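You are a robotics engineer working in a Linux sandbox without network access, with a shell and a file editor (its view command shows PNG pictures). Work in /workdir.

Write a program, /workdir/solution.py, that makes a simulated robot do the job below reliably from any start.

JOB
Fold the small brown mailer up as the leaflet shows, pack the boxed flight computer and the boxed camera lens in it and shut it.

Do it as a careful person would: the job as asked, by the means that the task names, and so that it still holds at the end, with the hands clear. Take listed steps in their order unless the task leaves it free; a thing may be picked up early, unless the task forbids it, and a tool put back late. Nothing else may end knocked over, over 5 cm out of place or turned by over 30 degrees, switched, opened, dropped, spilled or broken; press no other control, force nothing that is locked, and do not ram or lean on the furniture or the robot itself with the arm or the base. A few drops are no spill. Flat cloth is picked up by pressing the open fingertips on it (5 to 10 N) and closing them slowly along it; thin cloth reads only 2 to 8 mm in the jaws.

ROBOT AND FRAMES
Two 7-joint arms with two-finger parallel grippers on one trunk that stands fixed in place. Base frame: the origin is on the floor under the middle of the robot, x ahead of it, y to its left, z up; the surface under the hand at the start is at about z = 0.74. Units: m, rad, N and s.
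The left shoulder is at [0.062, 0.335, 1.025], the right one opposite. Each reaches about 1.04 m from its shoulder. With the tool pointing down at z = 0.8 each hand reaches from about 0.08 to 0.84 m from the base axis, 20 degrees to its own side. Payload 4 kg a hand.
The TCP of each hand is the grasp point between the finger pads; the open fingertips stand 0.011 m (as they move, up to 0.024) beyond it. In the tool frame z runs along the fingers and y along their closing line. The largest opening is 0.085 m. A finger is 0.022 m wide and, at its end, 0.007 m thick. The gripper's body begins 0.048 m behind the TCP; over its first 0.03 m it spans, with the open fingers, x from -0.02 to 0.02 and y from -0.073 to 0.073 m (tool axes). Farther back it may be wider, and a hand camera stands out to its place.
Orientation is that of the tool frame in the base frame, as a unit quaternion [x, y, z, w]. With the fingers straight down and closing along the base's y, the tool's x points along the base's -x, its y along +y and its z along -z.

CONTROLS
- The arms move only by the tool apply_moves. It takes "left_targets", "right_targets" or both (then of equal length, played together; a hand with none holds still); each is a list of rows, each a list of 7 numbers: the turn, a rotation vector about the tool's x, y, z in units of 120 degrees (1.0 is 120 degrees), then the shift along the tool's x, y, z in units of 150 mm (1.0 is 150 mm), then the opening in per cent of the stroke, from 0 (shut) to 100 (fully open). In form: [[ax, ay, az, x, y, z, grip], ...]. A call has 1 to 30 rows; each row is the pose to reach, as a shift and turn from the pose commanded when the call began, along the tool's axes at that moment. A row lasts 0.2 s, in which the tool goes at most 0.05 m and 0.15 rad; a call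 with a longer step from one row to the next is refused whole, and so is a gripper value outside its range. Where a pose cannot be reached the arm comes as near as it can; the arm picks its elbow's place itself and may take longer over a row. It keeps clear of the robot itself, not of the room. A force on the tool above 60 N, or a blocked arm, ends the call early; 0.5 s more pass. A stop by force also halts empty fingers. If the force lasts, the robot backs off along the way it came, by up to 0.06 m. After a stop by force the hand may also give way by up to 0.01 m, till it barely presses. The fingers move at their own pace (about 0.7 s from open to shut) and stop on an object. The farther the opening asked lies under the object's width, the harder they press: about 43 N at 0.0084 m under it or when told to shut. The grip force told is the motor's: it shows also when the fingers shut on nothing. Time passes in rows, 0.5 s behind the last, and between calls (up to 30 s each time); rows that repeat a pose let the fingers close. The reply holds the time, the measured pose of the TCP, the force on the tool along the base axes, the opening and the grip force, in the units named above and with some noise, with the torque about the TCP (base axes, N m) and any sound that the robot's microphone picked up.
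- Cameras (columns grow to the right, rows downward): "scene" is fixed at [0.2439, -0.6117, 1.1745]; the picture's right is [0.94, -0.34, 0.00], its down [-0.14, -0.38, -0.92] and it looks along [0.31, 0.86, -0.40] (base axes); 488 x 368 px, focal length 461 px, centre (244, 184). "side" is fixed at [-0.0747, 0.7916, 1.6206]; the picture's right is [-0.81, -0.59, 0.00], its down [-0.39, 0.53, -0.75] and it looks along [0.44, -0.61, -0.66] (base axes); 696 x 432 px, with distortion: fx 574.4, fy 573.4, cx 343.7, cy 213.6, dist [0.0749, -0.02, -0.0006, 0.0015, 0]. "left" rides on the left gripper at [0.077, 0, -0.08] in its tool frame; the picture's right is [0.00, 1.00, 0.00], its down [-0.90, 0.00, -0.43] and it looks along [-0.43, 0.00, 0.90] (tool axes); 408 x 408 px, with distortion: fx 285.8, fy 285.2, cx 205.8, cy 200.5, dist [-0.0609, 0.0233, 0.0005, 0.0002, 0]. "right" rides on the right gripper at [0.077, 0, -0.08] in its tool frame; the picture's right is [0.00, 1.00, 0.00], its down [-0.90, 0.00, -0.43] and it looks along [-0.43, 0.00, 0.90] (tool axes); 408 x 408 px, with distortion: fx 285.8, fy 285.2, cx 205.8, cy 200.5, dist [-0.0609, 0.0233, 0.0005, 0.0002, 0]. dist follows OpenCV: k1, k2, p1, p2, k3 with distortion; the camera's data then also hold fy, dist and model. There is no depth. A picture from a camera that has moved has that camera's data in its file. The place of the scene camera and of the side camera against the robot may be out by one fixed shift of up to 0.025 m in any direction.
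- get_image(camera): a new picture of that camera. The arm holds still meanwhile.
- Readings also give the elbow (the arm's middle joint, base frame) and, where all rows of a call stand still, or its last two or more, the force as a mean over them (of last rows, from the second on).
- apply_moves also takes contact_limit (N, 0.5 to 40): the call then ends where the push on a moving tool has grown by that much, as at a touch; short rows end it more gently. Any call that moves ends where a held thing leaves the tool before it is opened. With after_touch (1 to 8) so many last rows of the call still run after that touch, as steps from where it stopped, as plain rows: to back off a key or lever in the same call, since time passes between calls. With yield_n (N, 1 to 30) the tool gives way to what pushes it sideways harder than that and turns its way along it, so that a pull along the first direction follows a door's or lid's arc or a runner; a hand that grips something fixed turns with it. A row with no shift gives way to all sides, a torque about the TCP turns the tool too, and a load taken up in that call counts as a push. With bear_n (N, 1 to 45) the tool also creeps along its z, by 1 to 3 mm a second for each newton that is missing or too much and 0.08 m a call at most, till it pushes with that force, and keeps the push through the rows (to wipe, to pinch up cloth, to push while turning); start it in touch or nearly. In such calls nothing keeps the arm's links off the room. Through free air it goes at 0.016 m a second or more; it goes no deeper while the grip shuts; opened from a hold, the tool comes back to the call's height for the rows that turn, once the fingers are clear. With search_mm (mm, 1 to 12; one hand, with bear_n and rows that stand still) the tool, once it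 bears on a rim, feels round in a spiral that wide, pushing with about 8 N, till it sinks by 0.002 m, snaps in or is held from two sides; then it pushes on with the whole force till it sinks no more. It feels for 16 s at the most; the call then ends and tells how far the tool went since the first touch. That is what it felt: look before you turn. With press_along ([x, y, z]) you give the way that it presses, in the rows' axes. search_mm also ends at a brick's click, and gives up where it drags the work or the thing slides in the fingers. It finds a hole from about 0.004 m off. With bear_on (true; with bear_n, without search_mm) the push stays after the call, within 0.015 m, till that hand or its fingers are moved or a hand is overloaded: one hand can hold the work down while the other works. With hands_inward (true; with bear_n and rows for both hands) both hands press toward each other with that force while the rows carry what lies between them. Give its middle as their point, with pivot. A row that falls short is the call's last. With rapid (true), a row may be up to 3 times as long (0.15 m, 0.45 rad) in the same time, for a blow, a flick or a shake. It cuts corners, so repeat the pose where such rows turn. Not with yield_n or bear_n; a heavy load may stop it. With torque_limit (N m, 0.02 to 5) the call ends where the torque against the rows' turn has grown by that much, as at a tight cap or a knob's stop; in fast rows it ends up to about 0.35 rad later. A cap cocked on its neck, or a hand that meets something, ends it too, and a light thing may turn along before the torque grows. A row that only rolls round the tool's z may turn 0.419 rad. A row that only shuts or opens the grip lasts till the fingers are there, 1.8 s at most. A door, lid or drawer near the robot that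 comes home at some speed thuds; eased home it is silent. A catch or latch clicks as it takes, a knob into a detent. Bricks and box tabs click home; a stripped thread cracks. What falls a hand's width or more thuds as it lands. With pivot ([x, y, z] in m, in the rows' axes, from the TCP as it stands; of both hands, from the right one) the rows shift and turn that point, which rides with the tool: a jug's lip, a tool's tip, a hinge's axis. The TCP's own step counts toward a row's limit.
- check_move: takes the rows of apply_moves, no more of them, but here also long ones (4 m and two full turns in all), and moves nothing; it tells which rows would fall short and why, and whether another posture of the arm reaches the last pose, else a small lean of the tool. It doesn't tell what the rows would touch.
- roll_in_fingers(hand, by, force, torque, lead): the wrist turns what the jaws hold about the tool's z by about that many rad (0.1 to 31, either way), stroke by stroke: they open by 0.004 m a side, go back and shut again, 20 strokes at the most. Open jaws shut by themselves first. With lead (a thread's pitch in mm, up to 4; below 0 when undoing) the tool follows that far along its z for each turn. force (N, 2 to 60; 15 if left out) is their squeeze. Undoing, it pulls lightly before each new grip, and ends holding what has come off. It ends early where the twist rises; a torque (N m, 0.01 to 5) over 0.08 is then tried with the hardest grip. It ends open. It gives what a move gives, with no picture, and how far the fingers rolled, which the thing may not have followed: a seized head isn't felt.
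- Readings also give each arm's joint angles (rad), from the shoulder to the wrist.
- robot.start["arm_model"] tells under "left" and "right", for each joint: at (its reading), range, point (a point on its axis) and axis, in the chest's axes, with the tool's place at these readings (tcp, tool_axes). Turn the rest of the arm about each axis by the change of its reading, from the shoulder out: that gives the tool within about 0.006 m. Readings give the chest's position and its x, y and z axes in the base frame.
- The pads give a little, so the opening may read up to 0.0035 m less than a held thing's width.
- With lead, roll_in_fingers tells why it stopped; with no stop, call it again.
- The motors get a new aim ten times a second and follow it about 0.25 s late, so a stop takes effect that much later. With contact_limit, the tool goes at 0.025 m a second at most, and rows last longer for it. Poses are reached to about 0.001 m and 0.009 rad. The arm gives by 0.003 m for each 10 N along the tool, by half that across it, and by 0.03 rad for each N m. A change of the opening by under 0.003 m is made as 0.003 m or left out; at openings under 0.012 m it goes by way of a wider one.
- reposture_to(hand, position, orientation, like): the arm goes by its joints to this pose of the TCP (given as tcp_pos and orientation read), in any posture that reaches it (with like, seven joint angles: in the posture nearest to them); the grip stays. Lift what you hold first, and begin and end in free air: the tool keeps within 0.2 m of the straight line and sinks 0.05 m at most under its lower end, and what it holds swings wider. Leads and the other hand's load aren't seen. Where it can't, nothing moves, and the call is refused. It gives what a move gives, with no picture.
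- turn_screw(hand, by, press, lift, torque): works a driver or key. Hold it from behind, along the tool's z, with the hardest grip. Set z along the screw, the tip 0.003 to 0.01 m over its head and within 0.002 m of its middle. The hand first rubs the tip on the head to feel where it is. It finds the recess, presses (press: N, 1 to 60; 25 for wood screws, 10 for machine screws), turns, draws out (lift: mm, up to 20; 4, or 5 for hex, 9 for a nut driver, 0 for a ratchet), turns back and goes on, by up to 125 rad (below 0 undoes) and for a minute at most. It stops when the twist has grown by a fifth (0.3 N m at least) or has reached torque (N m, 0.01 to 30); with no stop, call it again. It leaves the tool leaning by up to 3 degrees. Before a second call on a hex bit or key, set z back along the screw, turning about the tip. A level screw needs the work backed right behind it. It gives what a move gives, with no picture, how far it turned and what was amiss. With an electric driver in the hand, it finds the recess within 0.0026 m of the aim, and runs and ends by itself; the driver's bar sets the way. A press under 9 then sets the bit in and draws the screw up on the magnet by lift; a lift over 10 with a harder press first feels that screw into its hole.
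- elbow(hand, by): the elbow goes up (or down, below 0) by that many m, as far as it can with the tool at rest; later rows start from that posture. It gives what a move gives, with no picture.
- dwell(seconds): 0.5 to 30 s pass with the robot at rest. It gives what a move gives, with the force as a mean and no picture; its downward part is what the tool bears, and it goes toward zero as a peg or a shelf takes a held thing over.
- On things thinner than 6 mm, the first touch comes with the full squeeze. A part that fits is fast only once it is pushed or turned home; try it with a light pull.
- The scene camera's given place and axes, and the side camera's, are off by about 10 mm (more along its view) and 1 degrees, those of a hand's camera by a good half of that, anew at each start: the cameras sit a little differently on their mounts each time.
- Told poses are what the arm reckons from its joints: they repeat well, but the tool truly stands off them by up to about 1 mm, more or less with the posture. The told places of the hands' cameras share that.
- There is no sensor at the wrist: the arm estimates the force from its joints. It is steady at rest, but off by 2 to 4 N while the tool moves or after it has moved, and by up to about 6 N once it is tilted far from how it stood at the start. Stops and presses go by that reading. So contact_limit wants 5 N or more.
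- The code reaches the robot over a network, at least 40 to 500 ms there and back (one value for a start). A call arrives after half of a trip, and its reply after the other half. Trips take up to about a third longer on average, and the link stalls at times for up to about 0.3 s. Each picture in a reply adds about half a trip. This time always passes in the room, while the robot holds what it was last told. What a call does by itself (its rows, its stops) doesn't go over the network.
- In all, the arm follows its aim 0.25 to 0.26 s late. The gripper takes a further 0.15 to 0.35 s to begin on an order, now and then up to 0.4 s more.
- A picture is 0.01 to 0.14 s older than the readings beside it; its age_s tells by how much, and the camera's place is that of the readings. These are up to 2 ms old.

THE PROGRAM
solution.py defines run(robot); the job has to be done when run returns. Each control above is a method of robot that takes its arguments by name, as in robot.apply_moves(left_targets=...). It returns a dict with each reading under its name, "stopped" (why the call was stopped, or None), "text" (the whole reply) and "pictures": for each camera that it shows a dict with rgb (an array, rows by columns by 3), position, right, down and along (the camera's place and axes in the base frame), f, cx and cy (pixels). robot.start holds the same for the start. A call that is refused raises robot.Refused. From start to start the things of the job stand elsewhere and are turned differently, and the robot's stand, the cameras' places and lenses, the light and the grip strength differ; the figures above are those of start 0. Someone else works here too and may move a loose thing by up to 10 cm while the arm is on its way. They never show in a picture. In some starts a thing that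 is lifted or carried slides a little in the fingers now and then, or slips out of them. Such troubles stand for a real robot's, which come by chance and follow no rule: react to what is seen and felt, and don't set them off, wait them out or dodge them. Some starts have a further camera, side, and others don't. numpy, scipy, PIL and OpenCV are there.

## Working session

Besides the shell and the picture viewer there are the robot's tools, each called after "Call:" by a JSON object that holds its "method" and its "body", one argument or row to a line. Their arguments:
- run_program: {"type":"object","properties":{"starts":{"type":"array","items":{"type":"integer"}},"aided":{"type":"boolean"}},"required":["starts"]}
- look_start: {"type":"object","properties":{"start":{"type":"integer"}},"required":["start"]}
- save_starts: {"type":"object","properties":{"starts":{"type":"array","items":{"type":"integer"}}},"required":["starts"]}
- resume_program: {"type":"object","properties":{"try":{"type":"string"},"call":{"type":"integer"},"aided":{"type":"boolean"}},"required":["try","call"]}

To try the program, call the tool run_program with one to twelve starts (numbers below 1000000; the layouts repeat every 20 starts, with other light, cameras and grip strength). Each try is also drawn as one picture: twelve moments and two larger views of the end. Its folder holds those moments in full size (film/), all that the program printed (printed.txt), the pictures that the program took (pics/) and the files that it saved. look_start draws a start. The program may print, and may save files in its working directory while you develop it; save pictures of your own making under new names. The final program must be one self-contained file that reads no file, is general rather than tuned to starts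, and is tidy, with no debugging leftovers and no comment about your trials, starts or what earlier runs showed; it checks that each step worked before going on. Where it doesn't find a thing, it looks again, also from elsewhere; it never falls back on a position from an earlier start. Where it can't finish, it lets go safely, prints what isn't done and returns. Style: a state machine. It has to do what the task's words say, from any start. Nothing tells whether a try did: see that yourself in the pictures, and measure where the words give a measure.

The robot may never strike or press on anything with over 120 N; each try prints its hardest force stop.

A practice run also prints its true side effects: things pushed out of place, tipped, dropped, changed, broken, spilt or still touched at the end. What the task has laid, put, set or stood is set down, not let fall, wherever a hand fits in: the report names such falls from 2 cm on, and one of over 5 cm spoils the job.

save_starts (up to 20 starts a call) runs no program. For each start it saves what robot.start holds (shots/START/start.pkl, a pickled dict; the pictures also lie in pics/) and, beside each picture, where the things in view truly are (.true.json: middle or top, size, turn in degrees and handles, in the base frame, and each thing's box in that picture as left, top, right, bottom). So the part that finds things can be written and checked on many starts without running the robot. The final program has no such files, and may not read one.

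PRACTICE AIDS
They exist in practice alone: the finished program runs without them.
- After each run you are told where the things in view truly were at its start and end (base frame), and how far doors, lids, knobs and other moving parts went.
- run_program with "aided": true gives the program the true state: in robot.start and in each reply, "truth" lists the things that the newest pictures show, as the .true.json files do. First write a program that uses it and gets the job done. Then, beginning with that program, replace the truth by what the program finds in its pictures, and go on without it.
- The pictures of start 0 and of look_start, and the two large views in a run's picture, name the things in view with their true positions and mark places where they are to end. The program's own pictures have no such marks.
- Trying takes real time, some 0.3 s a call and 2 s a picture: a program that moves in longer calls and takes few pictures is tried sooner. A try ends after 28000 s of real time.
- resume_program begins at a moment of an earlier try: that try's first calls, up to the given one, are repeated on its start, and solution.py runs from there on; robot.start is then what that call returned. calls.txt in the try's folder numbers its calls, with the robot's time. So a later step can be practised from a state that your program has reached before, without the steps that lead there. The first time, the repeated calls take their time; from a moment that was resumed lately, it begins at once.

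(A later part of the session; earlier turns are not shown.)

View /tmp/ends.png

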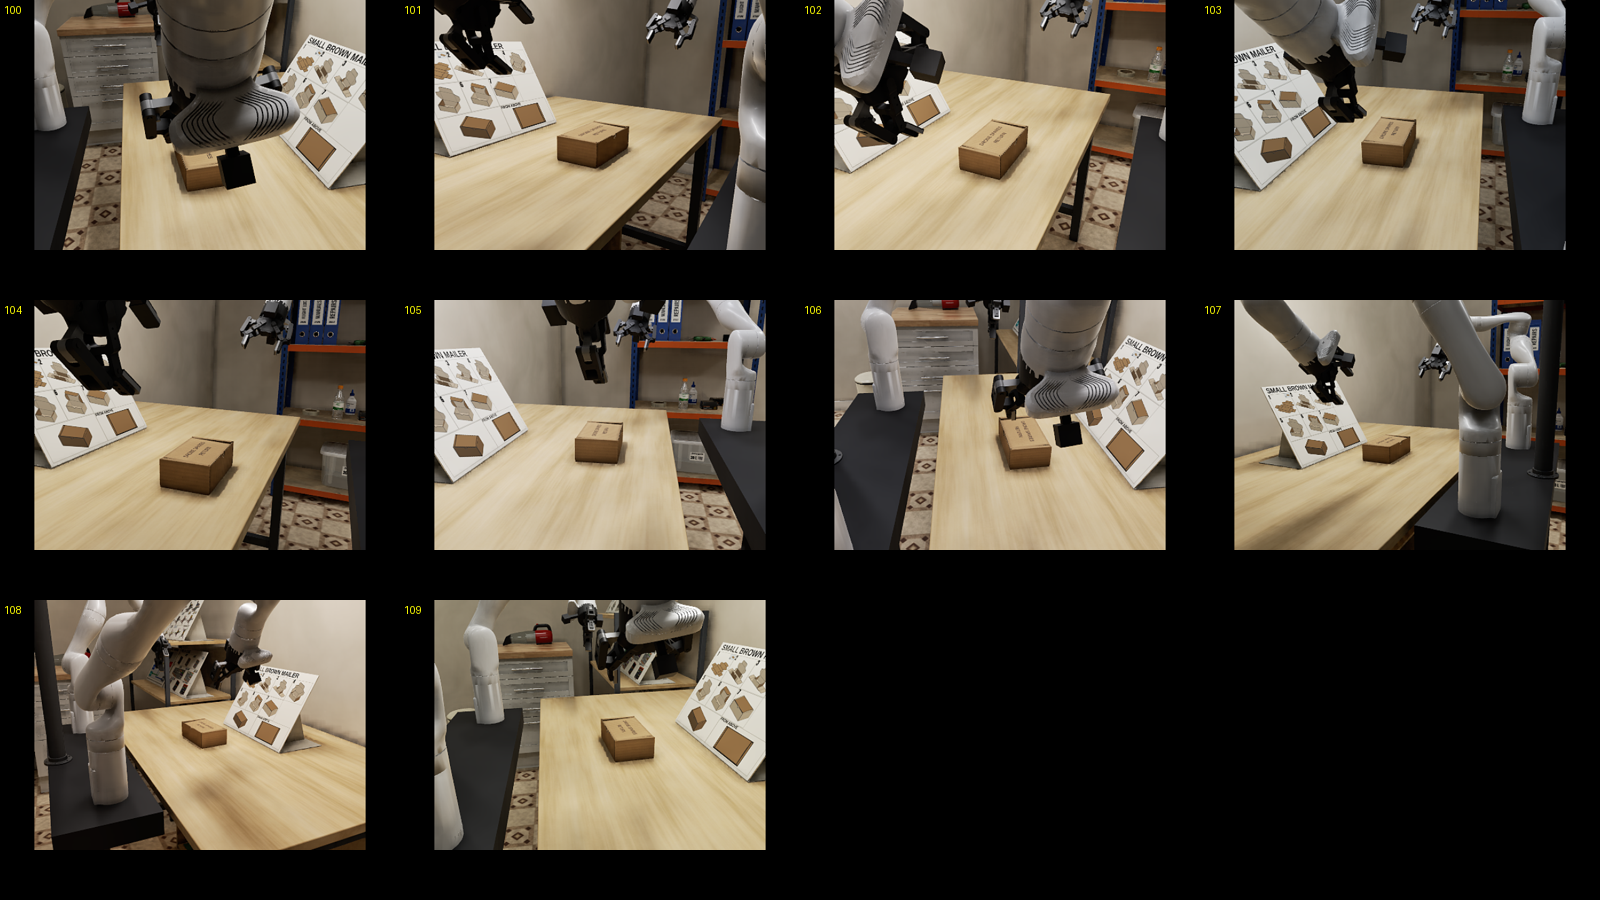

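Call:
{"method": "run_program", "body": {
  "starts": [110,111,112,113,114,115,116,117,118,119]
}}

```text
start 110: the program ran to its end; ended at 1199 s after 499 calls; force stops 0; side effects: none; picture: runs/050_start110/film.png
truly, at the start (base frame, m): small brown mailer middle [0.36, -0.072, 0.741], turned -85.0 degrees; boxed flight computer middle [0.393, 0.285, 0.748], turned 137.0 degrees; small brown mailer inside top [0.364, -0.072, 0.743], turned -85.0 degrees; boxed camera lens middle [0.403, -0.338, 0.748], turned -175.0 degrees; small brown mailer left lid wing middle [0.511, 0.04, 0.741], turned to 0.0 degrees (shut 90.0, open 0.0); small brown mailer left back ear middle [0.429, 0.042, 0.741], turned to 0.0 degrees (shut 90.0, open 0.0); small brown mailer lid middle [0.52, -0.058, 0.741], turned to -0.0 degrees (shut 90.0, open 0.0); small brown mailer tuck flap middle [0.595, -0.051, 0.741], turned to -0.0 degrees (shut 90.0, open 0.0); small brown mailer right inner wall middle [0.376, -0.254, 0.741], turned to -0.0 degrees (shut 90.0, open 0.0); small brown mailer right back ear middle [0.449, -0.172, 0.741], turned to 0.0 degrees (shut 90.0, open 0.0); mailer leaflet middle [0.745, -0.05, 0.873], turned -90.0 degrees; small brown mailer right wall top middle [0.374, -0.223, 0.741], turned to -0.0 degrees (shut 90.0, open 0.0); small brown mailer right lid wing middle [0.529, -0.156, 0.741], turned to 0.0 degrees (shut 90.0, open 0.0); small brown mailer right outer wall middle [0.371, -0.19, 0.741], turned to -0.0 degrees (shut 90.0, open 0.0); small brown mailer back wall middle [0.441, -0.065, 0.741], turned to -0.0 degrees (shut 90.0, open 0.0); small brown mailer left wall top middle [0.346, 0.078, 0.741], turned to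 -0.0 degrees (shut 90.0, open 0.0)
truly, at the end (base frame, m): small brown mailer middle [0.474, -0.001, 0.741], turned -89.0 degrees; boxed flight computer middle [0.479, -0.036, 0.751], turned 1.0 degrees; small brown mailer inside top [0.478, -0.001, 0.743], turned -89.0 degrees; boxed camera lens middle [0.479, 0.038, 0.751], turned 1.0 degrees; small brown mailer right wall top middle [0.476, -0.086, 0.8], turned to 91.3 degrees (shut 90.0, open 0.0); small brown mailer left wall top middle [0.473, 0.084, 0.8], turned to 91.2 degrees (shut 90.0, open 0.0); small brown mailer right outer wall middle [0.476, -0.089, 0.771], turned to 89.5 degrees (shut 90.0, open 0.0); small brown mailer right front ear middle [0.446, -0.087, 0.77], turned to 89.4 degrees (shut 90.0, open 0.0); small brown mailer left outer wall middle [0.473, 0.088, 0.771], turned to 89.5 degrees (shut 90.0, open 0.0); small brown mailer left front ear middle [0.444, 0.084, 0.77], turned to 89.4 degrees (shut 90.0, open 0.0); small brown mailer right inner wall middle [0.476, -0.082, 0.772], turned to 88.0 degrees (shut 90.0, open 0.0); small brown mailer right lid wing middle [0.477, -0.076, 0.777], turned to 94.4 degrees (shut 90.0, open 0.0); small brown mailer left inner wall middle [0.473, 0.08, 0.772], turned to 88.1 degrees (shut 90.0, open 0.0); small brown mailer left lid wing middle [0.474, 0.074, 0.777], turned to 95.3 degrees (shut 90.0, open 0.0); small brown mailer right back ear middle [0.504, -0.086, 0.769], turned to 89.5 degrees (shut 90.0, open 0.0); small brown mailer left back ear middle [0.501, 0.085, 0.769], turned to 89.5 degrees (shut 90.0, open 0.0)
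truly, parts that move: small brown mailer left lid wing turns from 90 (shut) to 0 (open) degrees: 0 at the start, 0 to 161.3 on the way, 95.3 at the end; small brown mailer left back ear turns from 90 (shut) to 0 (open) degrees: 0 at the start, -38.5 to 150.1 on the way, 89.5 at the end; small brown mailer lid turns from 90 (shut) to 0 (open) degrees: -0 at the start, -2.7 to 91.5 on the way, 91.5 at the end; small brown mailer tuck flap turns from 90 (shut) to 0 (open) degrees: -0 at the start, -0 to 121.4 on the way, 88.1 at the end; small brown mailer right inner wall turns from 90 (shut) to 0 (open) degrees: -0 at the start, -0.3 to 127.1 on the way, 88 at the end; small brown mailer right back ear turns from 90 (shut) to 0 (open) degrees: 0 at the start, -38.5 to 150.7 on the way, 89.5 at the end; small brown mailer right wall top turns from 90 (shut) to 0 (open) degrees: -0 at the start, -0.2 to 94.9 on the way, 91.3 at the end; small brown mailer right lid wing turns from 90 (shut) to 0 (open) degrees: 0 at the start, 0 to 159.3 on the way, 94.4 at the end
The mailer is folded, packed and shut.

start 111: the program ran to its end; ended at 1361 s after 497 calls; force stops 0; side effects: none; picture: runs/050_start111/film.png
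truly, at the start (base frame, m): small brown mailer middle [0.375, 0.07, 0.741], turned -114.0 degrees; boxed flight computer middle [0.341, 0.371, 0.748], turned -45.0 degrees; small brown mailer inside top [0.379, 0.069, 0.743], turned -114.0 degrees; boxed camera lens middle [0.414, -0.258, 0.748], turned 119.0 degrees; small brown mailer right lid wing middle [0.481, -0.085, 0.741], turned to 0.0 degrees (shut 90.0, open 0.0); small brown mailer right back ear middle [0.403, -0.06, 0.741], turned to 0.0 degrees (shut 90.0, open 0.0); small brown mailer right wall top middle [0.313, -0.067, 0.741], turned to -0.0 degrees (shut 90.0, open 0.0); small brown mailer right outer wall middle [0.326, -0.037, 0.741], turned to -0.0 degrees (shut 90.0, open 0.0); small brown mailer lid middle [0.521, 0.004, 0.741], turned to -0.0 degrees (shut 90.0, open 0.0); small brown mailer left inner wall middle [0.45, 0.237, 0.741], turned to -0.0 degrees (shut 90.0, open 0.0); small brown mailer right inner wall middle [0.3, -0.096, 0.741], turned to -0.0 degrees (shut 90.0, open 0.0); small brown mailer back wall middle [0.449, 0.037, 0.741], turned to -0.0 degrees (shut 90.0, open 0.0); small brown mailer left wall top middle [0.437, 0.208, 0.741], turned to -0.0 degrees (shut 90.0, open 0.0); small brown mailer tuck flap middle [0.59, -0.027, 0.741], turned to -0.0 degrees (shut 90.0, open 0.0); small brown mailer left outer wall middle [0.424, 0.178, 0.741], turned to -0.0 degrees (shut 90.0, open 0.0); small brown mailer left front ear middle [0.347, 0.201, 0.741], turned to -0.0 degrees (shut 90.0, open 0.0)
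truly, at the end (base frame, m): small brown mailer middle [0.473, -0.004, 0.741], turned -89.0 degrees; boxed flight computer middle [0.476, -0.038, 0.751], turned -179.0 degrees; small brown mailer inside top [0.477, -0.003, 0.743], turned -89.0 degrees; boxed camera lens middle [0.476, 0.035, 0.751], turned -179.0 degrees; small brown mailer right wall top middle [0.475, -0.089, 0.8], turned to 91.2 degrees (shut 90.0, open 0.0); small brown mailer left wall top middle [0.471, 0.082, 0.8], turned to 91.4 degrees (shut 90.0, open 0.0); small brown mailer right outer wall middle [0.475, -0.092, 0.771], turned to 89.5 degrees (shut 90.0, open 0.0); small brown mailer right front ear middle [0.445, -0.089, 0.77], turned to 89.4 degrees (shut 90.0, open 0.0); small brown mailer left outer wall middle [0.471, 0.085, 0.771], turned to 89.5 degrees (shut 90.0, open 0.0); small brown mailer right inner wall middle [0.474, -0.085, 0.772], turned to 88.1 degrees (shut 90.0, open 0.0); small brown mailer right lid wing middle [0.476, -0.079, 0.777], turned to 94.6 degrees (shut 90.0, open 0.0); small brown mailer left front ear middle [0.442, 0.081, 0.77], turned to 89.4 degrees (shut 90.0, open 0.0); small brown mailer left inner wall middle [0.471, 0.078, 0.772], turned to 87.9 degrees (shut 90.0, open 0.0); small brown mailer right back ear middle [0.503, -0.088, 0.769], turned to 89.5 degrees (shut 90.0, open 0.0); small brown mailer left lid wing middle [0.473, 0.072, 0.777], turned to 93.8 degrees (shut 90.0, open 0.0); small brown mailer left back ear middle [0.5, 0.082, 0.769], turned to 89.5 degrees (shut 90.0, open 0.0)
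truly, parts that move: small brown mailer right lid wing turns from 90 (shut) to 0 (open) degrees: 0 at the start, 0 to 159.3 on the way, 94.6 at the end; small brown mailer right back ear turns from 90 (shut) to 0 (open) degrees: 0 at the start, -35.6 to 150.4 on the way, 89.5 at the end; small brown mailer right wall top turns from 90 (shut) to 0 (open) degrees: -0 at the start, -0.2 to 94.8 on the way, 91.2 at the end; small brown mailer right outer wall turns from 90 (shut) to 0 (open) degrees: -0 at the start, -0.6 to 90.5 on the way, 89.5 at the end; small brown mailer lid turns from 90 (shut) to 0 (open) degrees: -0 at the start, -3.2 to 91.5 on the way, 91.5 at the end; small brown mailer left inner wall turns from 90 (shut) to 0 (open) degrees: -0 at the start, -0 to 124.4 on the way, 87.9 at the end; small brown mailer right inner wall turns from 90 (shut) to 0 (open) degrees: -0 at the start, -0 to 128.2 on the way, 88.1 at the end; small brown mailer back wall turns from 90 (shut) to 0 (open) degrees: -0 at the start, -0.1 to 150.2 on the way, 91.2 at the end
The mailer is folded, packed and shut.

start 112: the program ran to its end; ended at 1378 s after 494 calls; force stops 0; side effects: none; picture: runs/050_start112/film.png
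truly, at the start (base frame, m): small brown mailer middle [0.435, -0.102, 0.741], turned -69.0 degrees; boxed flight computer middle [0.388, 0.336, 0.748], turned -19.0 degrees; small brown mailer inside top [0.439, -0.101, 0.743], turned -69.0 degrees; boxed camera lens middle [0.399, -0.338, 0.748], turned 54.0 degrees; small brown mailer right wall top middle [0.49, -0.242, 0.741], turned to -0.0 degrees (shut 90.0, open 0.0); small brown mailer right inner wall middle [0.502, -0.272, 0.741], turned to -0.0 degrees (shut 90.0, open 0.0); small brown mailer right outer wall middle [0.478, -0.212, 0.741], turned to -0.0 degrees (shut 90.0, open 0.0); small brown mailer left lid wing middle [0.549, 0.048, 0.741], turned to 0.0 degrees (shut 90.0, open 0.0); small brown mailer right front ear middle [0.4, -0.231, 0.741], turned to -0.0 degrees (shut 90.0, open 0.0); small brown mailer right back ear middle [0.549, -0.173, 0.741], turned to 0.0 degrees (shut 90.0, open 0.0); small brown mailer left back ear middle [0.47, 0.027, 0.741], turned to 0.0 degrees (shut 90.0, open 0.0); small brown mailer left inner wall middle [0.369, 0.068, 0.741], turned to -0.0 degrees (shut 90.0, open 0.0); small brown mailer left wall top middle [0.38, 0.039, 0.741], turned to -0.0 degrees (shut 90.0, open 0.0); small brown mailer front wall middle [0.36, -0.131, 0.741], turned to 0.0 degrees (shut 90.0, open 0.0); small brown mailer left outer wall middle [0.392, 0.008, 0.741], turned to -0.0 degrees (shut 90.0, open 0.0); small brown mailer lid middle [0.585, -0.044, 0.741], turned to -0.0 degrees (shut 90.0, open 0.0)
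truly, at the end (base frame, m): small brown mailer middle [0.479, -0.006, 0.741], turned -87.0 degrees; boxed flight computer middle [0.484, -0.042, 0.751], turned -177.0 degrees; small brown mailer inside top [0.483, -0.006, 0.743], turned -87.0 degrees; boxed camera lens middle [0.479, 0.031, 0.751], turned -176.0 degrees; small brown mailer right wall top middle [0.484, -0.091, 0.8], turned to 91.8 degrees (shut 90.0, open 0.0); small brown mailer left wall top middle [0.474, 0.079, 0.8], turned to 92.4 degrees (shut 90.0, open 0.0); small brown mailer right front ear middle [0.454, -0.092, 0.77], turned to 89.4 degrees (shut 90.0, open 0.0); small brown mailer right outer wall middle [0.484, -0.094, 0.771], turned to 89.5 degrees (shut 90.0, open 0.0); small brown mailer right inner wall middle [0.483, -0.087, 0.772], turned to 87.5 degrees (shut 90.0, open 0.0); small brown mailer right lid wing middle [0.484, -0.081, 0.777], turned to 95.5 degrees (shut 90.0, open 0.0); small brown mailer left outer wall middle [0.473, 0.083, 0.771], turned to 89.5 degrees (shut 90.0, open 0.0); small brown mailer left front ear middle [0.444, 0.077, 0.77], turned to 89.4 degrees (shut 90.0, open 0.0); small brown mailer right back ear middle [0.512, -0.089, 0.769], turned to 89.5 degrees (shut 90.0, open 0.0); small brown mailer left inner wall middle [0.474, 0.076, 0.772], turned to 86.9 degrees (shut 90.0, open 0.0); small brown mailer left lid wing middle [0.475, 0.069, 0.777], turned to 95.3 degrees (shut 90.0, open 0.0); small brown mailer left back ear middle [0.502, 0.081, 0.769], turned to 89.5 degrees (shut 90.0, open 0.0)
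truly, parts that move: small brown mailer right wall top turns from 90 (shut) to 0 (open) degrees: -0 at the start, -0.2 to 94.8 on the way, 91.8 at the end; small brown mailer right inner wall turns from 90 (shut) to 0 (open) degrees: -0 at the start, -0 to 128.1 on the way, 87.5 at the end; small brown mailer right outer wall turns from 90 (shut) to 0 (open) degrees: -0 at the start, -0.2 to 90.6 on the way, 89.5 at the end; small brown mailer left lid wing turns from 90 (shut) to 0 (open) degrees: 0 at the start, 0 to 160.9 on the way, 95.3 at the end; small brown mailer right front ear turns from 90 (shut) to 0 (open) degrees: -0 at the start, -56.8 to 156.2 on the way, 89.4 at the end; small brown mailer right back ear turns from 90 (shut) to 0 (open) degrees: 0 at the start, -39.6 to 151.8 on the way, 89.5 at the end; small brown mailer left back ear turns from 90 (shut) to 0 (open) degrees: 0 at the start, -39.6 to 151.8 on the way, 89.5 at the end; small brown mailer left inner wall turns from 90 (shut) to 0 (open) degrees: -0 at the start, -0 to 125.1 on the way, 86.9 at the end
The mailer is folded, packed and shut.

start 113: the program ran to its end; ended at 1428 s after 579 calls; force stops 0; side effects: none; picture: runs/050_start113/film.png
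truly, at the start (base frame, m): small brown mailer middle [0.393, -0.057, 0.741], turned -129.0 degrees; boxed flight computer middle [0.432, 0.293, 0.748], turned 56.0 degrees; small brown mailer inside top [0.396, -0.059, 0.743], turned -129.0 degrees; boxed camera lens middle [0.382, -0.291, 0.748], turned -77.0 degrees; small brown mailer right lid wing middle [0.456, -0.234, 0.741], turned to 0.0 degrees (shut 90.0, open 0.0); small brown mailer left inner wall middle [0.507, 0.086, 0.741], turned to -0.0 degrees (shut 90.0, open 0.0); small brown mailer tuck flap middle [0.576, -0.205, 0.741], turned to -0.0 degrees (shut 90.0, open 0.0); small brown mailer left wall top middle [0.487, 0.061, 0.741], turned to -0.0 degrees (shut 90.0, open 0.0); small brown mailer lid middle [0.518, -0.157, 0.741], turned to -0.0 degrees (shut 90.0, open 0.0); small brown mailer left front ear middle [0.398, 0.077, 0.741], turned to -0.0 degrees (shut 90.0, open 0.0); small brown mailer left outer wall middle [0.467, 0.035, 0.741], turned to -0.0 degrees (shut 90.0, open 0.0); small brown mailer right back ear middle [0.387, -0.19, 0.741], turned to 0.0 degrees (shut 90.0, open 0.0); small brown mailer left back ear middle [0.522, -0.023, 0.741], turned to 0.0 degrees (shut 90.0, open 0.0); mailer leaflet middle [0.745, 0.0, 0.873], turned -90.0 degrees; small brown mailer back wall middle [0.456, -0.108, 0.741], turned to -0.0 degrees (shut 90.0, open 0.0); small brown mailer left lid wing middle [0.579, -0.081, 0.741], turned to 0.0 degrees (shut 90.0, open 0.0)
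truly, at the end (base frame, m): small brown mailer middle [0.479, -0.007, 0.741], turned -91.0 degrees; boxed flight computer middle [0.481, -0.044, 0.751], turned 179.0 degrees; small brown mailer inside top [0.483, -0.008, 0.743], turned -91.0 degrees; boxed camera lens middle [0.483, 0.03, 0.751], turned -1.0 degrees; small brown mailer right wall top middle [0.477, -0.093, 0.8], turned to 91.9 degrees (shut 90.0, open 0.0); small brown mailer left wall top middle [0.48, 0.078, 0.8], turned to 91.8 degrees (shut 90.0, open 0.0); small brown mailer right outer wall middle [0.477, -0.096, 0.771], turned to 89.5 degrees (shut 90.0, open 0.0); small brown mailer right front ear middle [0.448, -0.092, 0.77], turned to 89.4 degrees (shut 90.0, open 0.0); small brown mailer right inner wall middle [0.477, -0.089, 0.772], turned to 87.4 degrees (shut 90.0, open 0.0); small brown mailer right lid wing middle [0.478, -0.082, 0.777], turned to 96.5 degrees (shut 90.0, open 0.0); small brown mailer right back ear middle [0.505, -0.093, 0.769], turned to 89.5 degrees (shut 90.0, open 0.0); small brown mailer left front ear middle [0.451, 0.078, 0.77], turned to 89.4 degrees (shut 90.0, open 0.0); small brown mailer left outer wall middle [0.48, 0.081, 0.771], turned to 89.5 degrees (shut 90.0, open 0.0); small brown mailer left inner wall middle [0.48, 0.074, 0.772], turned to 87.5 degrees (shut 90.0, open 0.0); small brown mailer left lid wing middle [0.481, 0.068, 0.777], turned to 95.0 degrees (shut 90.0, open 0.0); small brown mailer left back ear middle [0.509, 0.077, 0.769], turned to 89.5 degrees (shut 90.0, open 0.0)
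truly, parts that move: small brown mailer right lid wing turns from 90 (shut) to 0 (open) degrees: 0 at the start, 0 to 163.1 on the way, 96.5 at the end; small brown mailer left inner wall turns from 90 (shut) to 0 (open) degrees: -0 at the start, -0 to 126.4 on the way, 87.5 at the end; small brown mailer tuck flap turns from 90 (shut) to 0 (open) degrees: -0 at the start, -0 to 122.5 on the way, 88.1 at the end; small brown mailer left wall top turns from 90 (shut) to 0 (open) degrees: -0 at the start, -0.3 to 95.4 on the way, 91.8 at the end; small brown mailer lid turns from 90 (shut) to 0 (open) degrees: -0 at the start, -2.1 to 91.5 on the way, 91.5 at the end; small brown mailer left front ear turns from 90 (shut) to 0 (open) degrees: -0 at the start, -51.3 to 155.6 on the way, 89.4 at the end; small brown mailer left outer wall turns from 90 (shut) to 0 (open) degrees: -0 at the start, -0.1 to 90.5 on the way, 89.5 at the end; small brown mailer right back ear turns from 90 (shut) to 0 (open) degrees: 0 at the start, -34.9 to 150.8 on the way, 89.5 at the end
Could not pack the flight computer: the boxed flight computer is not in the fingers.
The mailer is folded, packed and shut.

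start 114: the program ran to its end; ended at 1457 s after 563 calls; force stops 0; side effects: none; picture: runs/050_start114/film.png
truly, at the start (base frame, m): small brown mailer middle [0.499, -0.055, 0.741], turned -30.0 degrees; boxed flight computer middle [0.493, 0.305, 0.748], turned -129.0 degrees; small brown mailer inside top [0.501, -0.051, 0.743], turned -30.0 degrees; boxed camera lens middle [0.526, -0.313, 0.748], turned -154.0 degrees; small brown mailer left lid wing middle [0.495, 0.134, 0.741], turned to 0.0 degrees (shut 90.0, open 0.0); small brown mailer tuck flap middle [0.618, 0.149, 0.741], turned to -0.0 degrees (shut 90.0, open 0.0); small brown mailer lid middle [0.58, 0.084, 0.741], turned to -0.0 degrees (shut 90.0, open 0.0); small brown mailer left back ear middle [0.446, 0.068, 0.741], turned to 0.0 degrees (shut 90.0, open 0.0); small brown mailer front wall middle [0.458, -0.124, 0.741], turned to 0.0 degrees (shut 90.0, open 0.0); small brown mailer back wall middle [0.54, 0.015, 0.741], turned to -0.0 degrees (shut 90.0, open 0.0); small brown mailer left front ear middle [0.366, -0.069, 0.741], turned to -0.0 degrees (shut 90.0, open 0.0); small brown mailer right front ear middle [0.551, -0.178, 0.741], turned to -0.0 degrees (shut 90.0, open 0.0); small brown mailer left outer wall middle [0.397, 0.005, 0.741], turned to -0.0 degrees (shut 90.0, open 0.0); small brown mailer left wall top middle [0.369, 0.021, 0.741], turned to -0.0 degrees (shut 90.0, open 0.0); small brown mailer left inner wall middle [0.341, 0.038, 0.741], turned to -0.0 degrees (shut 90.0, open 0.0); small brown mailer right lid wing middle [0.665, 0.034, 0.741], turned to 0.0 degrees (shut 90.0, open 0.0)
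truly, at the end (base frame, m): small brown mailer middle [0.48, 0.0, 0.741], turned -87.0 degrees; boxed flight computer middle [0.487, -0.033, 0.751], turned -177.0 degrees; small brown mailer inside top [0.484, 0.0, 0.743], turned -87.0 degrees; boxed camera lens middle [0.481, 0.038, 0.751], turned -177.0 degrees; small brown mailer left wall top middle [0.476, 0.085, 0.8], turned to 92.2 degrees (shut 90.0, open 0.0); small brown mailer right wall top middle [0.484, -0.085, 0.8], turned to 91.2 degrees (shut 90.0, open 0.0); small brown mailer right front ear middle [0.455, -0.086, 0.77], turned to 89.4 degrees (shut 90.0, open 0.0); small brown mailer left outer wall middle [0.476, 0.089, 0.771], turned to 89.5 degrees (shut 90.0, open 0.0); small brown mailer right outer wall middle [0.485, -0.088, 0.771], turned to 89.5 degrees (shut 90.0, open 0.0); small brown mailer left front ear middle [0.447, 0.084, 0.77], turned to 89.4 degrees (shut 90.0, open 0.0); small brown mailer left inner wall middle [0.476, 0.082, 0.772], turned to 87.1 degrees (shut 90.0, open 0.0); small brown mailer right inner wall middle [0.484, -0.081, 0.772], turned to 88.1 degrees (shut 90.0, open 0.0); small brown mailer left lid wing middle [0.478, 0.075, 0.777], turned to 96.0 degrees (shut 90.0, open 0.0); small brown mailer right lid wing middle [0.485, -0.074, 0.777], turned to 96.3 degrees (shut 90.0, open 0.0); small brown mailer left back ear middle [0.505, 0.087, 0.769], turned to 89.5 degrees (shut 90.0, open 0.0); small brown mailer right back ear middle [0.513, -0.083, 0.769], turned to 89.5 degrees (shut 90.0, open 0.0)
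truly, parts that move: small brown mailer left lid wing turns from 90 (shut) to 0 (open) degrees: 0 at the start, 0 to 161.5 on the way, 96 at the end; small brown mailer tuck flap turns from 90 (shut) to 0 (open) degrees: -0 at the start, -0 to 122.8 on the way, 88.1 at the end; small brown mailer lid turns from 90 (shut) to 0 (open) degrees: -0 at the start, -2.4 to 91.5 on the way, 91.5 at the end; small brown mailer left back ear turns from 90 (shut) to 0 (open) degrees: 0 at the start, -37.2 to 150.3 on the way, 89.5 at the end; small brown mailer front wall turns from 90 (shut) to 0 (open) degrees: 0 at the start, 0 to 154.7 on the way, 89.2 at the end; small brown mailer back wall turns from 90 (shut) to 0 (open) degrees: -0 at the start, -0.1 to 150.7 on the way, 91.2 at the end; small brown mailer left front ear turns from 90 (shut) to 0 (open) degrees: -0 at the start, -57.8 to 154.1 on the way, 89.4 at the end; small brown mailer right front ear turns from 90 (shut) to 0 (open) degrees: -0 at the start, -57.8 to 154.4 on the way, 89.4 at the end
Could not pack the flight computer: the boxed flight computer is not in the fingers.
The mailer is folded, packed and shut.

start 115: the program ran to its end; ended at 1198 s after 476 calls; force stops 0; side effects: none; picture: runs/050_start115/film.png
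truly, at the start (base frame, m): small brown mailer middle [0.327, 0.04, 0.741], turned -106.0 degrees; boxed flight computer middle [0.345, 0.398, 0.748], turned -104.0 degrees; small brown mailer inside top [0.331, 0.039, 0.743], turned -106.0 degrees; boxed camera lens middle [0.43, -0.234, 0.748], turned 119.0 degrees; small brown mailer right lid wing middle [0.455, -0.099, 0.741], turned to 0.0 degrees (shut 90.0, open 0.0); small brown mailer tuck flap middle [0.554, -0.025, 0.741], turned to -0.0 degrees (shut 90.0, open 0.0); small brown mailer lid middle [0.482, -0.004, 0.741], turned to -0.0 degrees (shut 90.0, open 0.0); small brown mailer left inner wall middle [0.377, 0.216, 0.741], turned to -0.0 degrees (shut 90.0, open 0.0); small brown mailer right back ear middle [0.374, -0.085, 0.741], turned to 0.0 degrees (shut 90.0, open 0.0); small brown mailer left wall top middle [0.368, 0.185, 0.741], turned to -0.0 degrees (shut 90.0, open 0.0); small brown mailer left back ear middle [0.433, 0.122, 0.741], turned to 0.0 degrees (shut 90.0, open 0.0); small brown mailer left outer wall middle [0.359, 0.153, 0.741], turned to -0.0 degrees (shut 90.0, open 0.0); small brown mailer back wall middle [0.405, 0.018, 0.741], turned to -0.0 degrees (shut 90.0, open 0.0); mailer leaflet middle [0.745, 0.05, 0.873], turned -90.0 degrees; small brown mailer left lid wing middle [0.509, 0.091, 0.741], turned to 0.0 degrees (shut 90.0, open 0.0); small brown mailer right outer wall middle [0.295, -0.074, 0.741], turned to -0.0 degrees (shut 90.0, open 0.0)
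truly, at the end (base frame, m): small brown mailer middle [0.476, -0.004, 0.741], turned -89.0 degrees; boxed flight computer middle [0.482, -0.041, 0.751], turned 1.0 degrees; small brown mailer inside top [0.48, -0.004, 0.743], turned -89.0 degrees; boxed camera lens middle [0.479, 0.034, 0.751], turned -179.0 degrees; small brown mailer right wall top middle [0.478, -0.09, 0.8], turned to 91.5 degrees (shut 90.0, open 0.0); small brown mailer left wall top middle [0.474, 0.081, 0.8], turned to 91.9 degrees (shut 90.0, open 0.0); small brown mailer right front ear middle [0.448, -0.09, 0.77], turned to 89.4 degrees (shut 90.0, open 0.0); small brown mailer right outer wall middle [0.478, -0.093, 0.771], turned to 89.5 degrees (shut 90.0, open 0.0); small brown mailer right inner wall middle [0.478, -0.086, 0.772], turned to 87.9 degrees (shut 90.0, open 0.0); small brown mailer right lid wing middle [0.479, -0.079, 0.777], turned to 96.5 degrees (shut 90.0, open 0.0); small brown mailer left outer wall middle [0.474, 0.084, 0.771], turned to 89.5 degrees (shut 90.0, open 0.0); small brown mailer left front ear middle [0.444, 0.08, 0.77], turned to 89.4 degrees (shut 90.0, open 0.0); small brown mailer right back ear middle [0.506, -0.089, 0.769], turned to 89.5 degrees (shut 90.0, open 0.0); small brown mailer left inner wall middle [0.474, 0.077, 0.772], turned to 87.4 degrees (shut 90.0, open 0.0); small brown mailer left lid wing middle [0.475, 0.071, 0.777], turned to 94.9 degrees (shut 90.0, open 0.0); small brown mailer left back ear middle [0.502, 0.081, 0.769], turned to 89.5 degrees (shut 90.0, open 0.0)
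truly, parts that move: small brown mailer right lid wing turns from 90 (shut) to 0 (open) degrees: 0 at the start, 0 to 162.8 on the way, 96.5 at the end; small brown mailer tuck flap turns from 90 (shut) to 0 (open) degrees: -0 at the start, -0 to 122.1 on the way, 88.1 at the end; small brown mailer lid turns from 90 (shut) to 0 (open) degrees: -0 at the start, -2.6 to 91.5 on the way, 91.5 at the end; small brown mailer left inner wall turns from 90 (shut) to 0 (open) degrees: -0 at the start, -0 to 126.3 on the way, 87.4 at the end; small brown mailer right back ear turns from 90 (shut) to 0 (open) degrees: 0 at the start, -35.8 to 150 on the way, 89.5 at the end; small brown mailer left wall top turns from 90 (shut) to 0 (open) degrees: -0 at the start, -0.2 to 94.9 on the way, 91.9 at the end; small brown mailer left back ear turns from 90 (shut) to 0 (open) degrees: 0 at the start, -35.8 to 151.9 on the way, 89.5 at the end; small brown mailer left outer wall turns from 90 (shut) to 0 (open) degrees: -0 at the start, -0.1 to 90.5 on the way, 89.5 at the end
The mailer is folded, packed and shut.

start 116: the program ran to its end; ended at 1178 s after 495 calls; force stops 0; side effects: none; picture: runs/050_start116/film.png
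truly, at the start (base frame, m): small brown mailer middle [0.48, -0.013, 0.741], turned -76.0 degrees; boxed flight computer middle [0.443, 0.302, 0.748], turned -9.0 degrees; small brown mailer inside top [0.484, -0.012, 0.743], turned -76.0 degrees; boxed camera lens middle [0.444, -0.312, 0.748], turned -154.0 degrees; small brown mailer right inner wall middle [0.523, -0.191, 0.741], turned to -0.0 degrees (shut 90.0, open 0.0); small brown mailer right wall top middle [0.515, -0.16, 0.741], turned to -0.0 degrees (shut 90.0, open 0.0); small brown mailer right outer wall middle [0.508, -0.128, 0.741], turned to -0.0 degrees (shut 90.0, open 0.0); small brown mailer right front ear middle [0.428, -0.136, 0.741], turned to -0.0 degrees (shut 90.0, open 0.0); small brown mailer right back ear middle [0.583, -0.099, 0.741], turned to 0.0 degrees (shut 90.0, open 0.0); small brown mailer left inner wall middle [0.437, 0.164, 0.741], turned to -0.0 degrees (shut 90.0, open 0.0); small brown mailer left wall top middle [0.445, 0.133, 0.741], turned to -0.0 degrees (shut 90.0, open 0.0); small brown mailer left outer wall middle [0.452, 0.101, 0.741], turned to -0.0 degrees (shut 90.0, open 0.0); small brown mailer left front ear middle [0.377, 0.072, 0.741], turned to -0.0 degrees (shut 90.0, open 0.0); small brown mailer left back ear middle [0.532, 0.11, 0.741], turned to 0.0 degrees (shut 90.0, open 0.0); small brown mailer front wall middle [0.402, -0.032, 0.741], turned to 0.0 degrees (shut 90.0, open 0.0); small brown mailer right lid wing middle [0.659, -0.071, 0.741], turned to 0.0 degrees (shut 90.0, open 0.0)
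truly, at the end (base frame, m): small brown mailer middle [0.482, -0.001, 0.741], turned -88.0 degrees; boxed flight computer middle [0.485, -0.034, 0.751], turned -177.0 degrees; small brown mailer inside top [0.486, -0.001, 0.743], turned -88.0 degrees; boxed camera lens middle [0.485, 0.039, 0.751], turned 2.0 degrees; small brown mailer left wall top middle [0.479, 0.084, 0.8], turned to 92.3 degrees (shut 90.0, open 0.0); small brown mailer right wall top middle [0.485, -0.086, 0.8], turned to 91.4 degrees (shut 90.0, open 0.0); small brown mailer left outer wall middle [0.479, 0.087, 0.771], turned to 89.5 degrees (shut 90.0, open 0.0); small brown mailer right front ear middle [0.456, -0.087, 0.77], turned to 89.4 degrees (shut 90.0, open 0.0); small brown mailer left front ear middle [0.45, 0.083, 0.77], turned to 89.4 degrees (shut 90.0, open 0.0); small brown mailer right outer wall middle [0.485, -0.09, 0.771], turned to 89.5 degrees (shut 90.0, open 0.0); small brown mailer left inner wall middle [0.479, 0.08, 0.772], turned to 87.0 degrees (shut 90.0, open 0.0); small brown mailer left lid wing middle [0.481, 0.074, 0.777], turned to 95.3 degrees (shut 90.0, open 0.0); small brown mailer right inner wall middle [0.485, -0.082, 0.772], turned to 87.9 degrees (shut 90.0, open 0.0); small brown mailer right lid wing middle [0.486, -0.076, 0.777], turned to 95.0 degrees (shut 90.0, open 0.0); small brown mailer left back ear middle [0.507, 0.085, 0.769], turned to 89.5 degrees (shut 90.0, open 0.0); small brown mailer right back ear middle [0.514, -0.085, 0.769], turned to 89.5 degrees (shut 90.0, open 0.0)
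truly, parts that move: small brown mailer right inner wall turns from 90 (shut) to 0 (open) degrees: -0 at the start, -0.7 to 126.6 on the way, 87.9 at the end; small brown mailer right wall top turns from 90 (shut) to 0 (open) degrees: -0 at the start, -0.6 to 94.8 on the way, 91.4 at the end; small brown mailer right outer wall turns from 90 (shut) to 0 (open) degrees: -0 at the start, -0.2 to 90.5 on the way, 89.5 at the end; small brown mailer right front ear turns from 90 (shut) to 0 (open) degrees: -0 at the start, -52.9 to 157.7 on the way, 89.4 at the end; small brown mailer right back ear turns from 90 (shut) to 0 (open) degrees: 0 at the start, -33.9 to 155.7 on the way, 89.5 at the end; small brown mailer left inner wall turns from 90 (shut) to 0 (open) degrees: -0 at the start, -0 to 124.9 on the way, 87 at the end; small brown mailer left wall top turns from 90 (shut) to 0 (open) degrees: -0 at the start, -0.2 to 95 on the way, 92.3 at the end; small brown mailer left outer wall turns from 90 (shut) to 0 (open) degrees: -0 at the start, -0.1 to 90.5 on the way, 89.5 at the end
The mailer is folded, packed and shut.

start 117: the program ran to its end; ended at 1259 s after 518 calls; force stops 0; side effects: none; picture: runs/050_start117/film.png
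truly, at the start (base frame, m): small brown mailer middle [0.454, 0.02, 0.741], turned -144.0 degrees; boxed flight computer middle [0.441, 0.348, 0.748], turned 50.0 degrees; small brown mailer inside top [0.456, 0.016, 0.743], turned -144.0 degrees; boxed camera lens middle [0.429, -0.317, 0.748], turned 31.0 degrees; small brown mailer lid middle [0.549, -0.11, 0.741], turned to -0.0 degrees (shut 90.0, open 0.0); small brown mailer right lid wing middle [0.469, -0.168, 0.741], turned to 0.0 degrees (shut 90.0, open 0.0); small brown mailer tuck flap middle [0.593, -0.171, 0.741], turned to -0.0 degrees (shut 90.0, open 0.0); small brown mailer back wall middle [0.502, -0.046, 0.741], turned to -0.0 degrees (shut 90.0, open 0.0); small brown mailer right back ear middle [0.414, -0.108, 0.741], turned to 0.0 degrees (shut 90.0, open 0.0); small brown mailer left lid wing middle [0.628, -0.052, 0.741], turned to 0.0 degrees (shut 90.0, open 0.0); small brown mailer left back ear middle [0.588, 0.019, 0.741], turned to 0.0 degrees (shut 90.0, open 0.0); small brown mailer right outer wall middle [0.359, -0.05, 0.741], turned to -0.0 degrees (shut 90.0, open 0.0); mailer leaflet middle [0.795, -0.05, 0.873], turned -90.0 degrees; small brown mailer left front ear middle [0.494, 0.147, 0.741], turned to -0.0 degrees (shut 90.0, open 0.0); small brown mailer right wall top middle [0.332, -0.069, 0.741], turned to -0.0 degrees (shut 90.0, open 0.0); small brown mailer right inner wall middle [0.306, -0.088, 0.741], turned to -0.0 degrees (shut 90.0, open 0.0)
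truly, at the end (base frame, m): small brown mailer middle [0.475, -0.006, 0.741], turned -90.0 degrees; boxed flight computer middle [0.48, -0.042, 0.751], turned 0.0 degrees; small brown mailer inside top [0.479, -0.006, 0.743], turned -90.0 degrees; boxed camera lens middle [0.48, 0.032, 0.751], turned 179.0 degrees; small brown mailer right wall top middle [0.475, -0.092, 0.8], turned to 92.0 degrees (shut 90.0, open 0.0); small brown mailer left wall top middle [0.475, 0.079, 0.8], turned to 92.4 degrees (shut 90.0, open 0.0); small brown mailer right outer wall middle [0.475, -0.095, 0.771], turned to 89.5 degrees (shut 90.0, open 0.0); small brown mailer right front ear middle [0.446, -0.091, 0.77], turned to 89.4 degrees (shut 90.0, open 0.0); small brown mailer right inner wall middle [0.475, -0.088, 0.772], turned to 87.3 degrees (shut 90.0, open 0.0); small brown mailer right lid wing middle [0.477, -0.081, 0.777], turned to 95.9 degrees (shut 90.0, open 0.0); small brown mailer left outer wall middle [0.475, 0.082, 0.771], turned to 89.5 degrees (shut 90.0, open 0.0); small brown mailer left front ear middle [0.446, 0.079, 0.77], turned to 89.4 degrees (shut 90.0, open 0.0); small brown mailer right back ear middle [0.504, -0.092, 0.769], turned to 89.5 degrees (shut 90.0, open 0.0); small brown mailer left inner wall middle [0.475, 0.075, 0.772], turned to 86.9 degrees (shut 90.0, open 0.0); small brown mailer left lid wing middle [0.477, 0.069, 0.777], turned to 93.4 degrees (shut 90.0, open 0.0); small brown mailer left back ear middle [0.504, 0.079, 0.769], turned to 89.5 degrees (shut 90.0, open 0.0)
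truly, parts that move: small brown mailer lid turns from 90 (shut) to 0 (open) degrees: -0 at the start, -2.4 to 91.5 on the way, 91.5 at the end; small brown mailer right lid wing turns from 90 (shut) to 0 (open) degrees: 0 at the start, 0 to 161.7 on the way, 95.9 at the end; small brown mailer tuck flap turns from 90 (shut) to 0 (open) degrees: -0 at the start, -0 to 123.4 on the way, 88.1 at the end; small brown mailer back wall turns from 90 (shut) to 0 (open) degrees: -0 at the start, -0.1 to 149.7 on the way, 91.2 at the end; small brown mailer right back ear turns from 90 (shut) to 0 (open) degrees: 0 at the start, -33.4 to 148.2 on the way, 89.5 at the end; small brown mailer left lid wing turns from 90 (shut) to 0 (open) degrees: 0 at the start, 0 to 157.9 on the way, 93.4 at the end; small brown mailer left back ear turns from 90 (shut) to 0 (open) degrees: 0 at the start, -33.4 to 149.1 on the way, 89.5 at the end; small brown mailer right outer wall turns from 90 (shut) to 0 (open) degrees: -0 at the start, -0.5 to 90.6 on the way, 89.5 at the end
The mailer is folded, packed and shut.

start 118: the program ran to its end; ended at 1249 s after 523 calls; force stops 0; side effects: none; picture: runs/050_start118/film.png
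truly, at the start (base frame, m): small brown mailer middle [0.412, 0.05, 0.741], turned 22.0 degrees; boxed flight computer middle [0.397, 0.386, 0.748], turned 67.0 degrees; small brown mailer inside top [0.411, 0.053, 0.743], turned 22.0 degrees; boxed camera lens middle [0.469, -0.253, 0.748], turned -60.0 degrees; small brown mailer front wall middle [0.442, -0.025, 0.741], turned to 0.0 degrees (shut 90.0, open 0.0); small brown mailer right front ear middle [0.541, 0.015, 0.741], turned to -0.0 degrees (shut 90.0, open 0.0); small brown mailer right lid wing middle [0.444, 0.235, 0.741], turned to 0.0 degrees (shut 90.0, open 0.0); small brown mailer left front ear middle [0.342, -0.064, 0.741], turned to -0.0 degrees (shut 90.0, open 0.0); small brown mailer right outer wall middle [0.522, 0.093, 0.741], turned to -0.0 degrees (shut 90.0, open 0.0); small brown mailer right back ear middle [0.483, 0.163, 0.741], turned to 0.0 degrees (shut 90.0, open 0.0); small brown mailer right wall top middle [0.552, 0.105, 0.741], turned to -0.0 degrees (shut 90.0, open 0.0); small brown mailer tuck flap middle [0.325, 0.269, 0.741], turned to -0.0 degrees (shut 90.0, open 0.0); mailer leaflet middle [0.795, 0.05, 0.873], turned -90.0 degrees; small brown mailer right inner wall middle [0.582, 0.117, 0.741], turned to -0.0 degrees (shut 90.0, open 0.0); small brown mailer lid middle [0.353, 0.199, 0.741], turned to -0.0 degrees (shut 90.0, open 0.0); small brown mailer left outer wall middle [0.302, 0.006, 0.741], turned to -0.0 degrees (shut 90.0, open 0.0)
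truly, at the end (base frame, m): small brown mailer middle [0.471, -0.003, 0.741], turned -89.0 degrees; boxed flight computer middle [0.476, -0.039, 0.751], turned 0.0 degrees; small brown mailer inside top [0.475, -0.003, 0.743], turned -89.0 degrees; boxed camera lens middle [0.474, 0.034, 0.751], turned 1.0 degrees; small brown mailer right wall top middle [0.472, -0.088, 0.8], turned to 91.5 degrees (shut 90.0, open 0.0); small brown mailer left wall top middle [0.469, 0.082, 0.8], turned to 91.4 degrees (shut 90.0, open 0.0); small brown mailer right outer wall middle [0.472, -0.091, 0.771], turned to 89.5 degrees (shut 90.0, open 0.0); small brown mailer right front ear middle [0.443, -0.088, 0.77], turned to 89.4 degrees (shut 90.0, open 0.0); small brown mailer left outer wall middle [0.469, 0.086, 0.771], turned to 89.5 degrees (shut 90.0, open 0.0); small brown mailer right inner wall middle [0.472, -0.084, 0.772], turned to 87.8 degrees (shut 90.0, open 0.0); small brown mailer right lid wing middle [0.473, -0.078, 0.777], turned to 95.2 degrees (shut 90.0, open 0.0); small brown mailer left front ear middle [0.44, 0.082, 0.77], turned to 89.4 degrees (shut 90.0, open 0.0); small brown mailer left inner wall middle [0.469, 0.079, 0.772], turned to 87.9 degrees (shut 90.0, open 0.0); small brown mailer right back ear middle [0.501, -0.087, 0.769], turned to 89.5 degrees (shut 90.0, open 0.0); small brown mailer left lid wing middle [0.471, 0.073, 0.777], turned to 94.1 degrees (shut 90.0, open 0.0); small brown mailer left back ear middle [0.498, 0.083, 0.769], turned to 89.5 degrees (shut 90.0, open 0.0)
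truly, parts that move: small brown mailer front wall turns from 90 (shut) to 0 (open) degrees: 0 at the start, 0 to 154.4 on the way, 89.2 at the end; small brown mailer right front ear turns from 90 (shut) to 0 (open) degrees: -0 at the start, -56.7 to 157.2 on the way, 89.4 at the end; small brown mailer right lid wing turns from 90 (shut) to 0 (open) degrees: 0 at the start, 0 to 161.2 on the way, 95.2 at the end; small brown mailer left front ear turns from 90 (shut) to 0 (open) degrees: -0 at the start, -56.7 to 156.1 on the way, 89.4 at the end; small brown mailer right outer wall turns from 90 (shut) to 0 (open) degrees: -0 at the start, -0.5 to 90.5 on the way, 89.5 at the end; small brown mailer right back ear turns from 90 (shut) to 0 (open) degrees: 0 at the start, -39.7 to 149.7 on the way, 89.5 at the end; small brown mailer right wall top turns from 90 (shut) to 0 (open) degrees: -0 at the start, -0.4 to 94.8 on the way, 91.5 at the end; small brown mailer tuck flap turns from 90 (shut) to 0 (open) degrees: -0 at the start, -0 to 120.8 on the way, 88.1 at the end
The mailer is folded, packed and shut.

start 119: the program ran to its end; ended at 1326 s after 548 calls; force stops 0; side effects: none; picture: runs/050_start119/film.png
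truly, at the start (base frame, m): small brown mailer middle [0.359, -0.085, 0.741], turned -111.0 degrees; boxed flight computer middle [0.392, 0.202, 0.748], turned 27.0 degrees; small brown mailer inside top [0.363, -0.086, 0.743], turned -111.0 degrees; boxed camera lens middle [0.413, -0.429, 0.748], turned -62.0 degrees; small brown mailer left wall top middle [0.413, 0.056, 0.741], turned to -0.0 degrees (shut 90.0, open 0.0); small brown mailer left inner wall middle [0.424, 0.086, 0.741], turned to -0.0 degrees (shut 90.0, open 0.0); small brown mailer left outer wall middle [0.401, 0.026, 0.741], turned to -0.0 degrees (shut 90.0, open 0.0); small brown mailer left back ear middle [0.472, -0.013, 0.741], turned to 0.0 degrees (shut 90.0, open 0.0); small brown mailer left front ear middle [0.323, 0.044, 0.741], turned to -0.0 degrees (shut 90.0, open 0.0); small brown mailer left lid wing middle [0.544, -0.05, 0.741], turned to 0.0 degrees (shut 90.0, open 0.0); small brown mailer back wall middle [0.435, -0.114, 0.741], turned to -0.0 degrees (shut 90.0, open 0.0); small brown mailer right lid wing middle [0.475, -0.234, 0.741], turned to 0.0 degrees (shut 90.0, open 0.0); small brown mailer lid middle [0.509, -0.142, 0.741], turned to -0.0 degrees (shut 90.0, open 0.0); small brown mailer front wall middle [0.284, -0.056, 0.741], turned to 0.0 degrees (shut 90.0, open 0.0); small brown mailer right back ear middle [0.396, -0.213, 0.741], turned to 0.0 degrees (shut 90.0, open 0.0); mailer leaflet middle [0.745, -0.1, 0.873], turned -90.0 degrees
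truly, at the end (base frame, m): small brown mailer middle [0.476, -0.003, 0.741], turned -90.0 degrees; boxed flight computer middle [0.48, -0.039, 0.751], turned 0.0 degrees; small brown mailer inside top [0.48, -0.003, 0.743], turned -90.0 degrees; boxed camera lens middle [0.48, 0.036, 0.751], turned 0.0 degrees; small brown mailer right wall top middle [0.476, -0.088, 0.8], turned to 91.6 degrees (shut 90.0, open 0.0); small brown mailer left wall top middle [0.476, 0.082, 0.8], turned to 91.7 degrees (shut 90.0, open 0.0); small brown mailer right outer wall middle [0.476, -0.092, 0.771], turned to 89.5 degrees (shut 90.0, open 0.0); small brown mailer right front ear middle [0.447, -0.088, 0.77], turned to 89.4 degrees (shut 90.0, open 0.0); small brown mailer left outer wall middle [0.476, 0.085, 0.771], turned to 89.5 degrees (shut 90.0, open 0.0); small brown mailer right inner wall middle [0.476, -0.085, 0.772], turned to 87.7 degrees (shut 90.0, open 0.0); small brown mailer left front ear middle [0.446, 0.082, 0.77], turned to 89.4 degrees (shut 90.0, open 0.0); small brown mailer right lid wing middle [0.477, -0.078, 0.777], turned to 96.3 degrees (shut 90.0, open 0.0); small brown mailer left inner wall middle [0.476, 0.078, 0.772], turned to 87.6 degrees (shut 90.0, open 0.0); small brown mailer right back ear middle [0.505, -0.088, 0.769], turned to 89.5 degrees (shut 90.0, open 0.0); small brown mailer left lid wing middle [0.477, 0.072, 0.777], turned to 94.8 degrees (shut 90.0, open 0.0); small brown mailer left back ear middle [0.504, 0.082, 0.769], turned to 89.5 degrees (shut 90.0, open 0.0)
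truly, parts that move: small brown mailer left wall top turns from 90 (shut) to 0 (open) degrees: -0 at the start, -0.2 to 95.2 on the way, 91.7 at the end; small brown mailer left inner wall turns from 90 (shut) to 0 (open) degrees: -0 at the start, -0 to 125.1 on the way, 87.6 at the end; small brown mailer left outer wall turns from 90 (shut) to 0 (open) degrees: -0 at the start, -0.1 to 90.5 on the way, 89.5 at the end; small brown mailer left back ear turns from 90 (shut) to 0 (open) degrees: 0 at the start, -32.9 to 151.7 on the way, 89.5 at the end; small brown mailer left front ear turns from 90 (shut) to 0 (open) degrees: -0 at the start, -56 to 154 on the way, 89.4 at the end; small brown mailer left lid wing turns from 90 (shut) to 0 (open) degrees: 0 at the start, 0 to 159.9 on the way, 94.8 at the end; small brown mailer back wall turns from 90 (shut) to 0 (open) degrees: -0 at the start, -0.1 to 149.6 on the way, 91.2 at the end; small brown mailer right lid wing turns from 90 (shut) to 0 (open) degrees: 0 at the start, -1.1 to 162.8 on the way, 96.3 at the end
Could not raise the lid off the table: the boxed flight computer is not in the fingers.
Could not pack the flight computer: the left hand was held up (stopped in row 20 (left hand): the held thing left the tool; the commanded pose is now the measured one).
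The mailer is folded, packed and shut.
```

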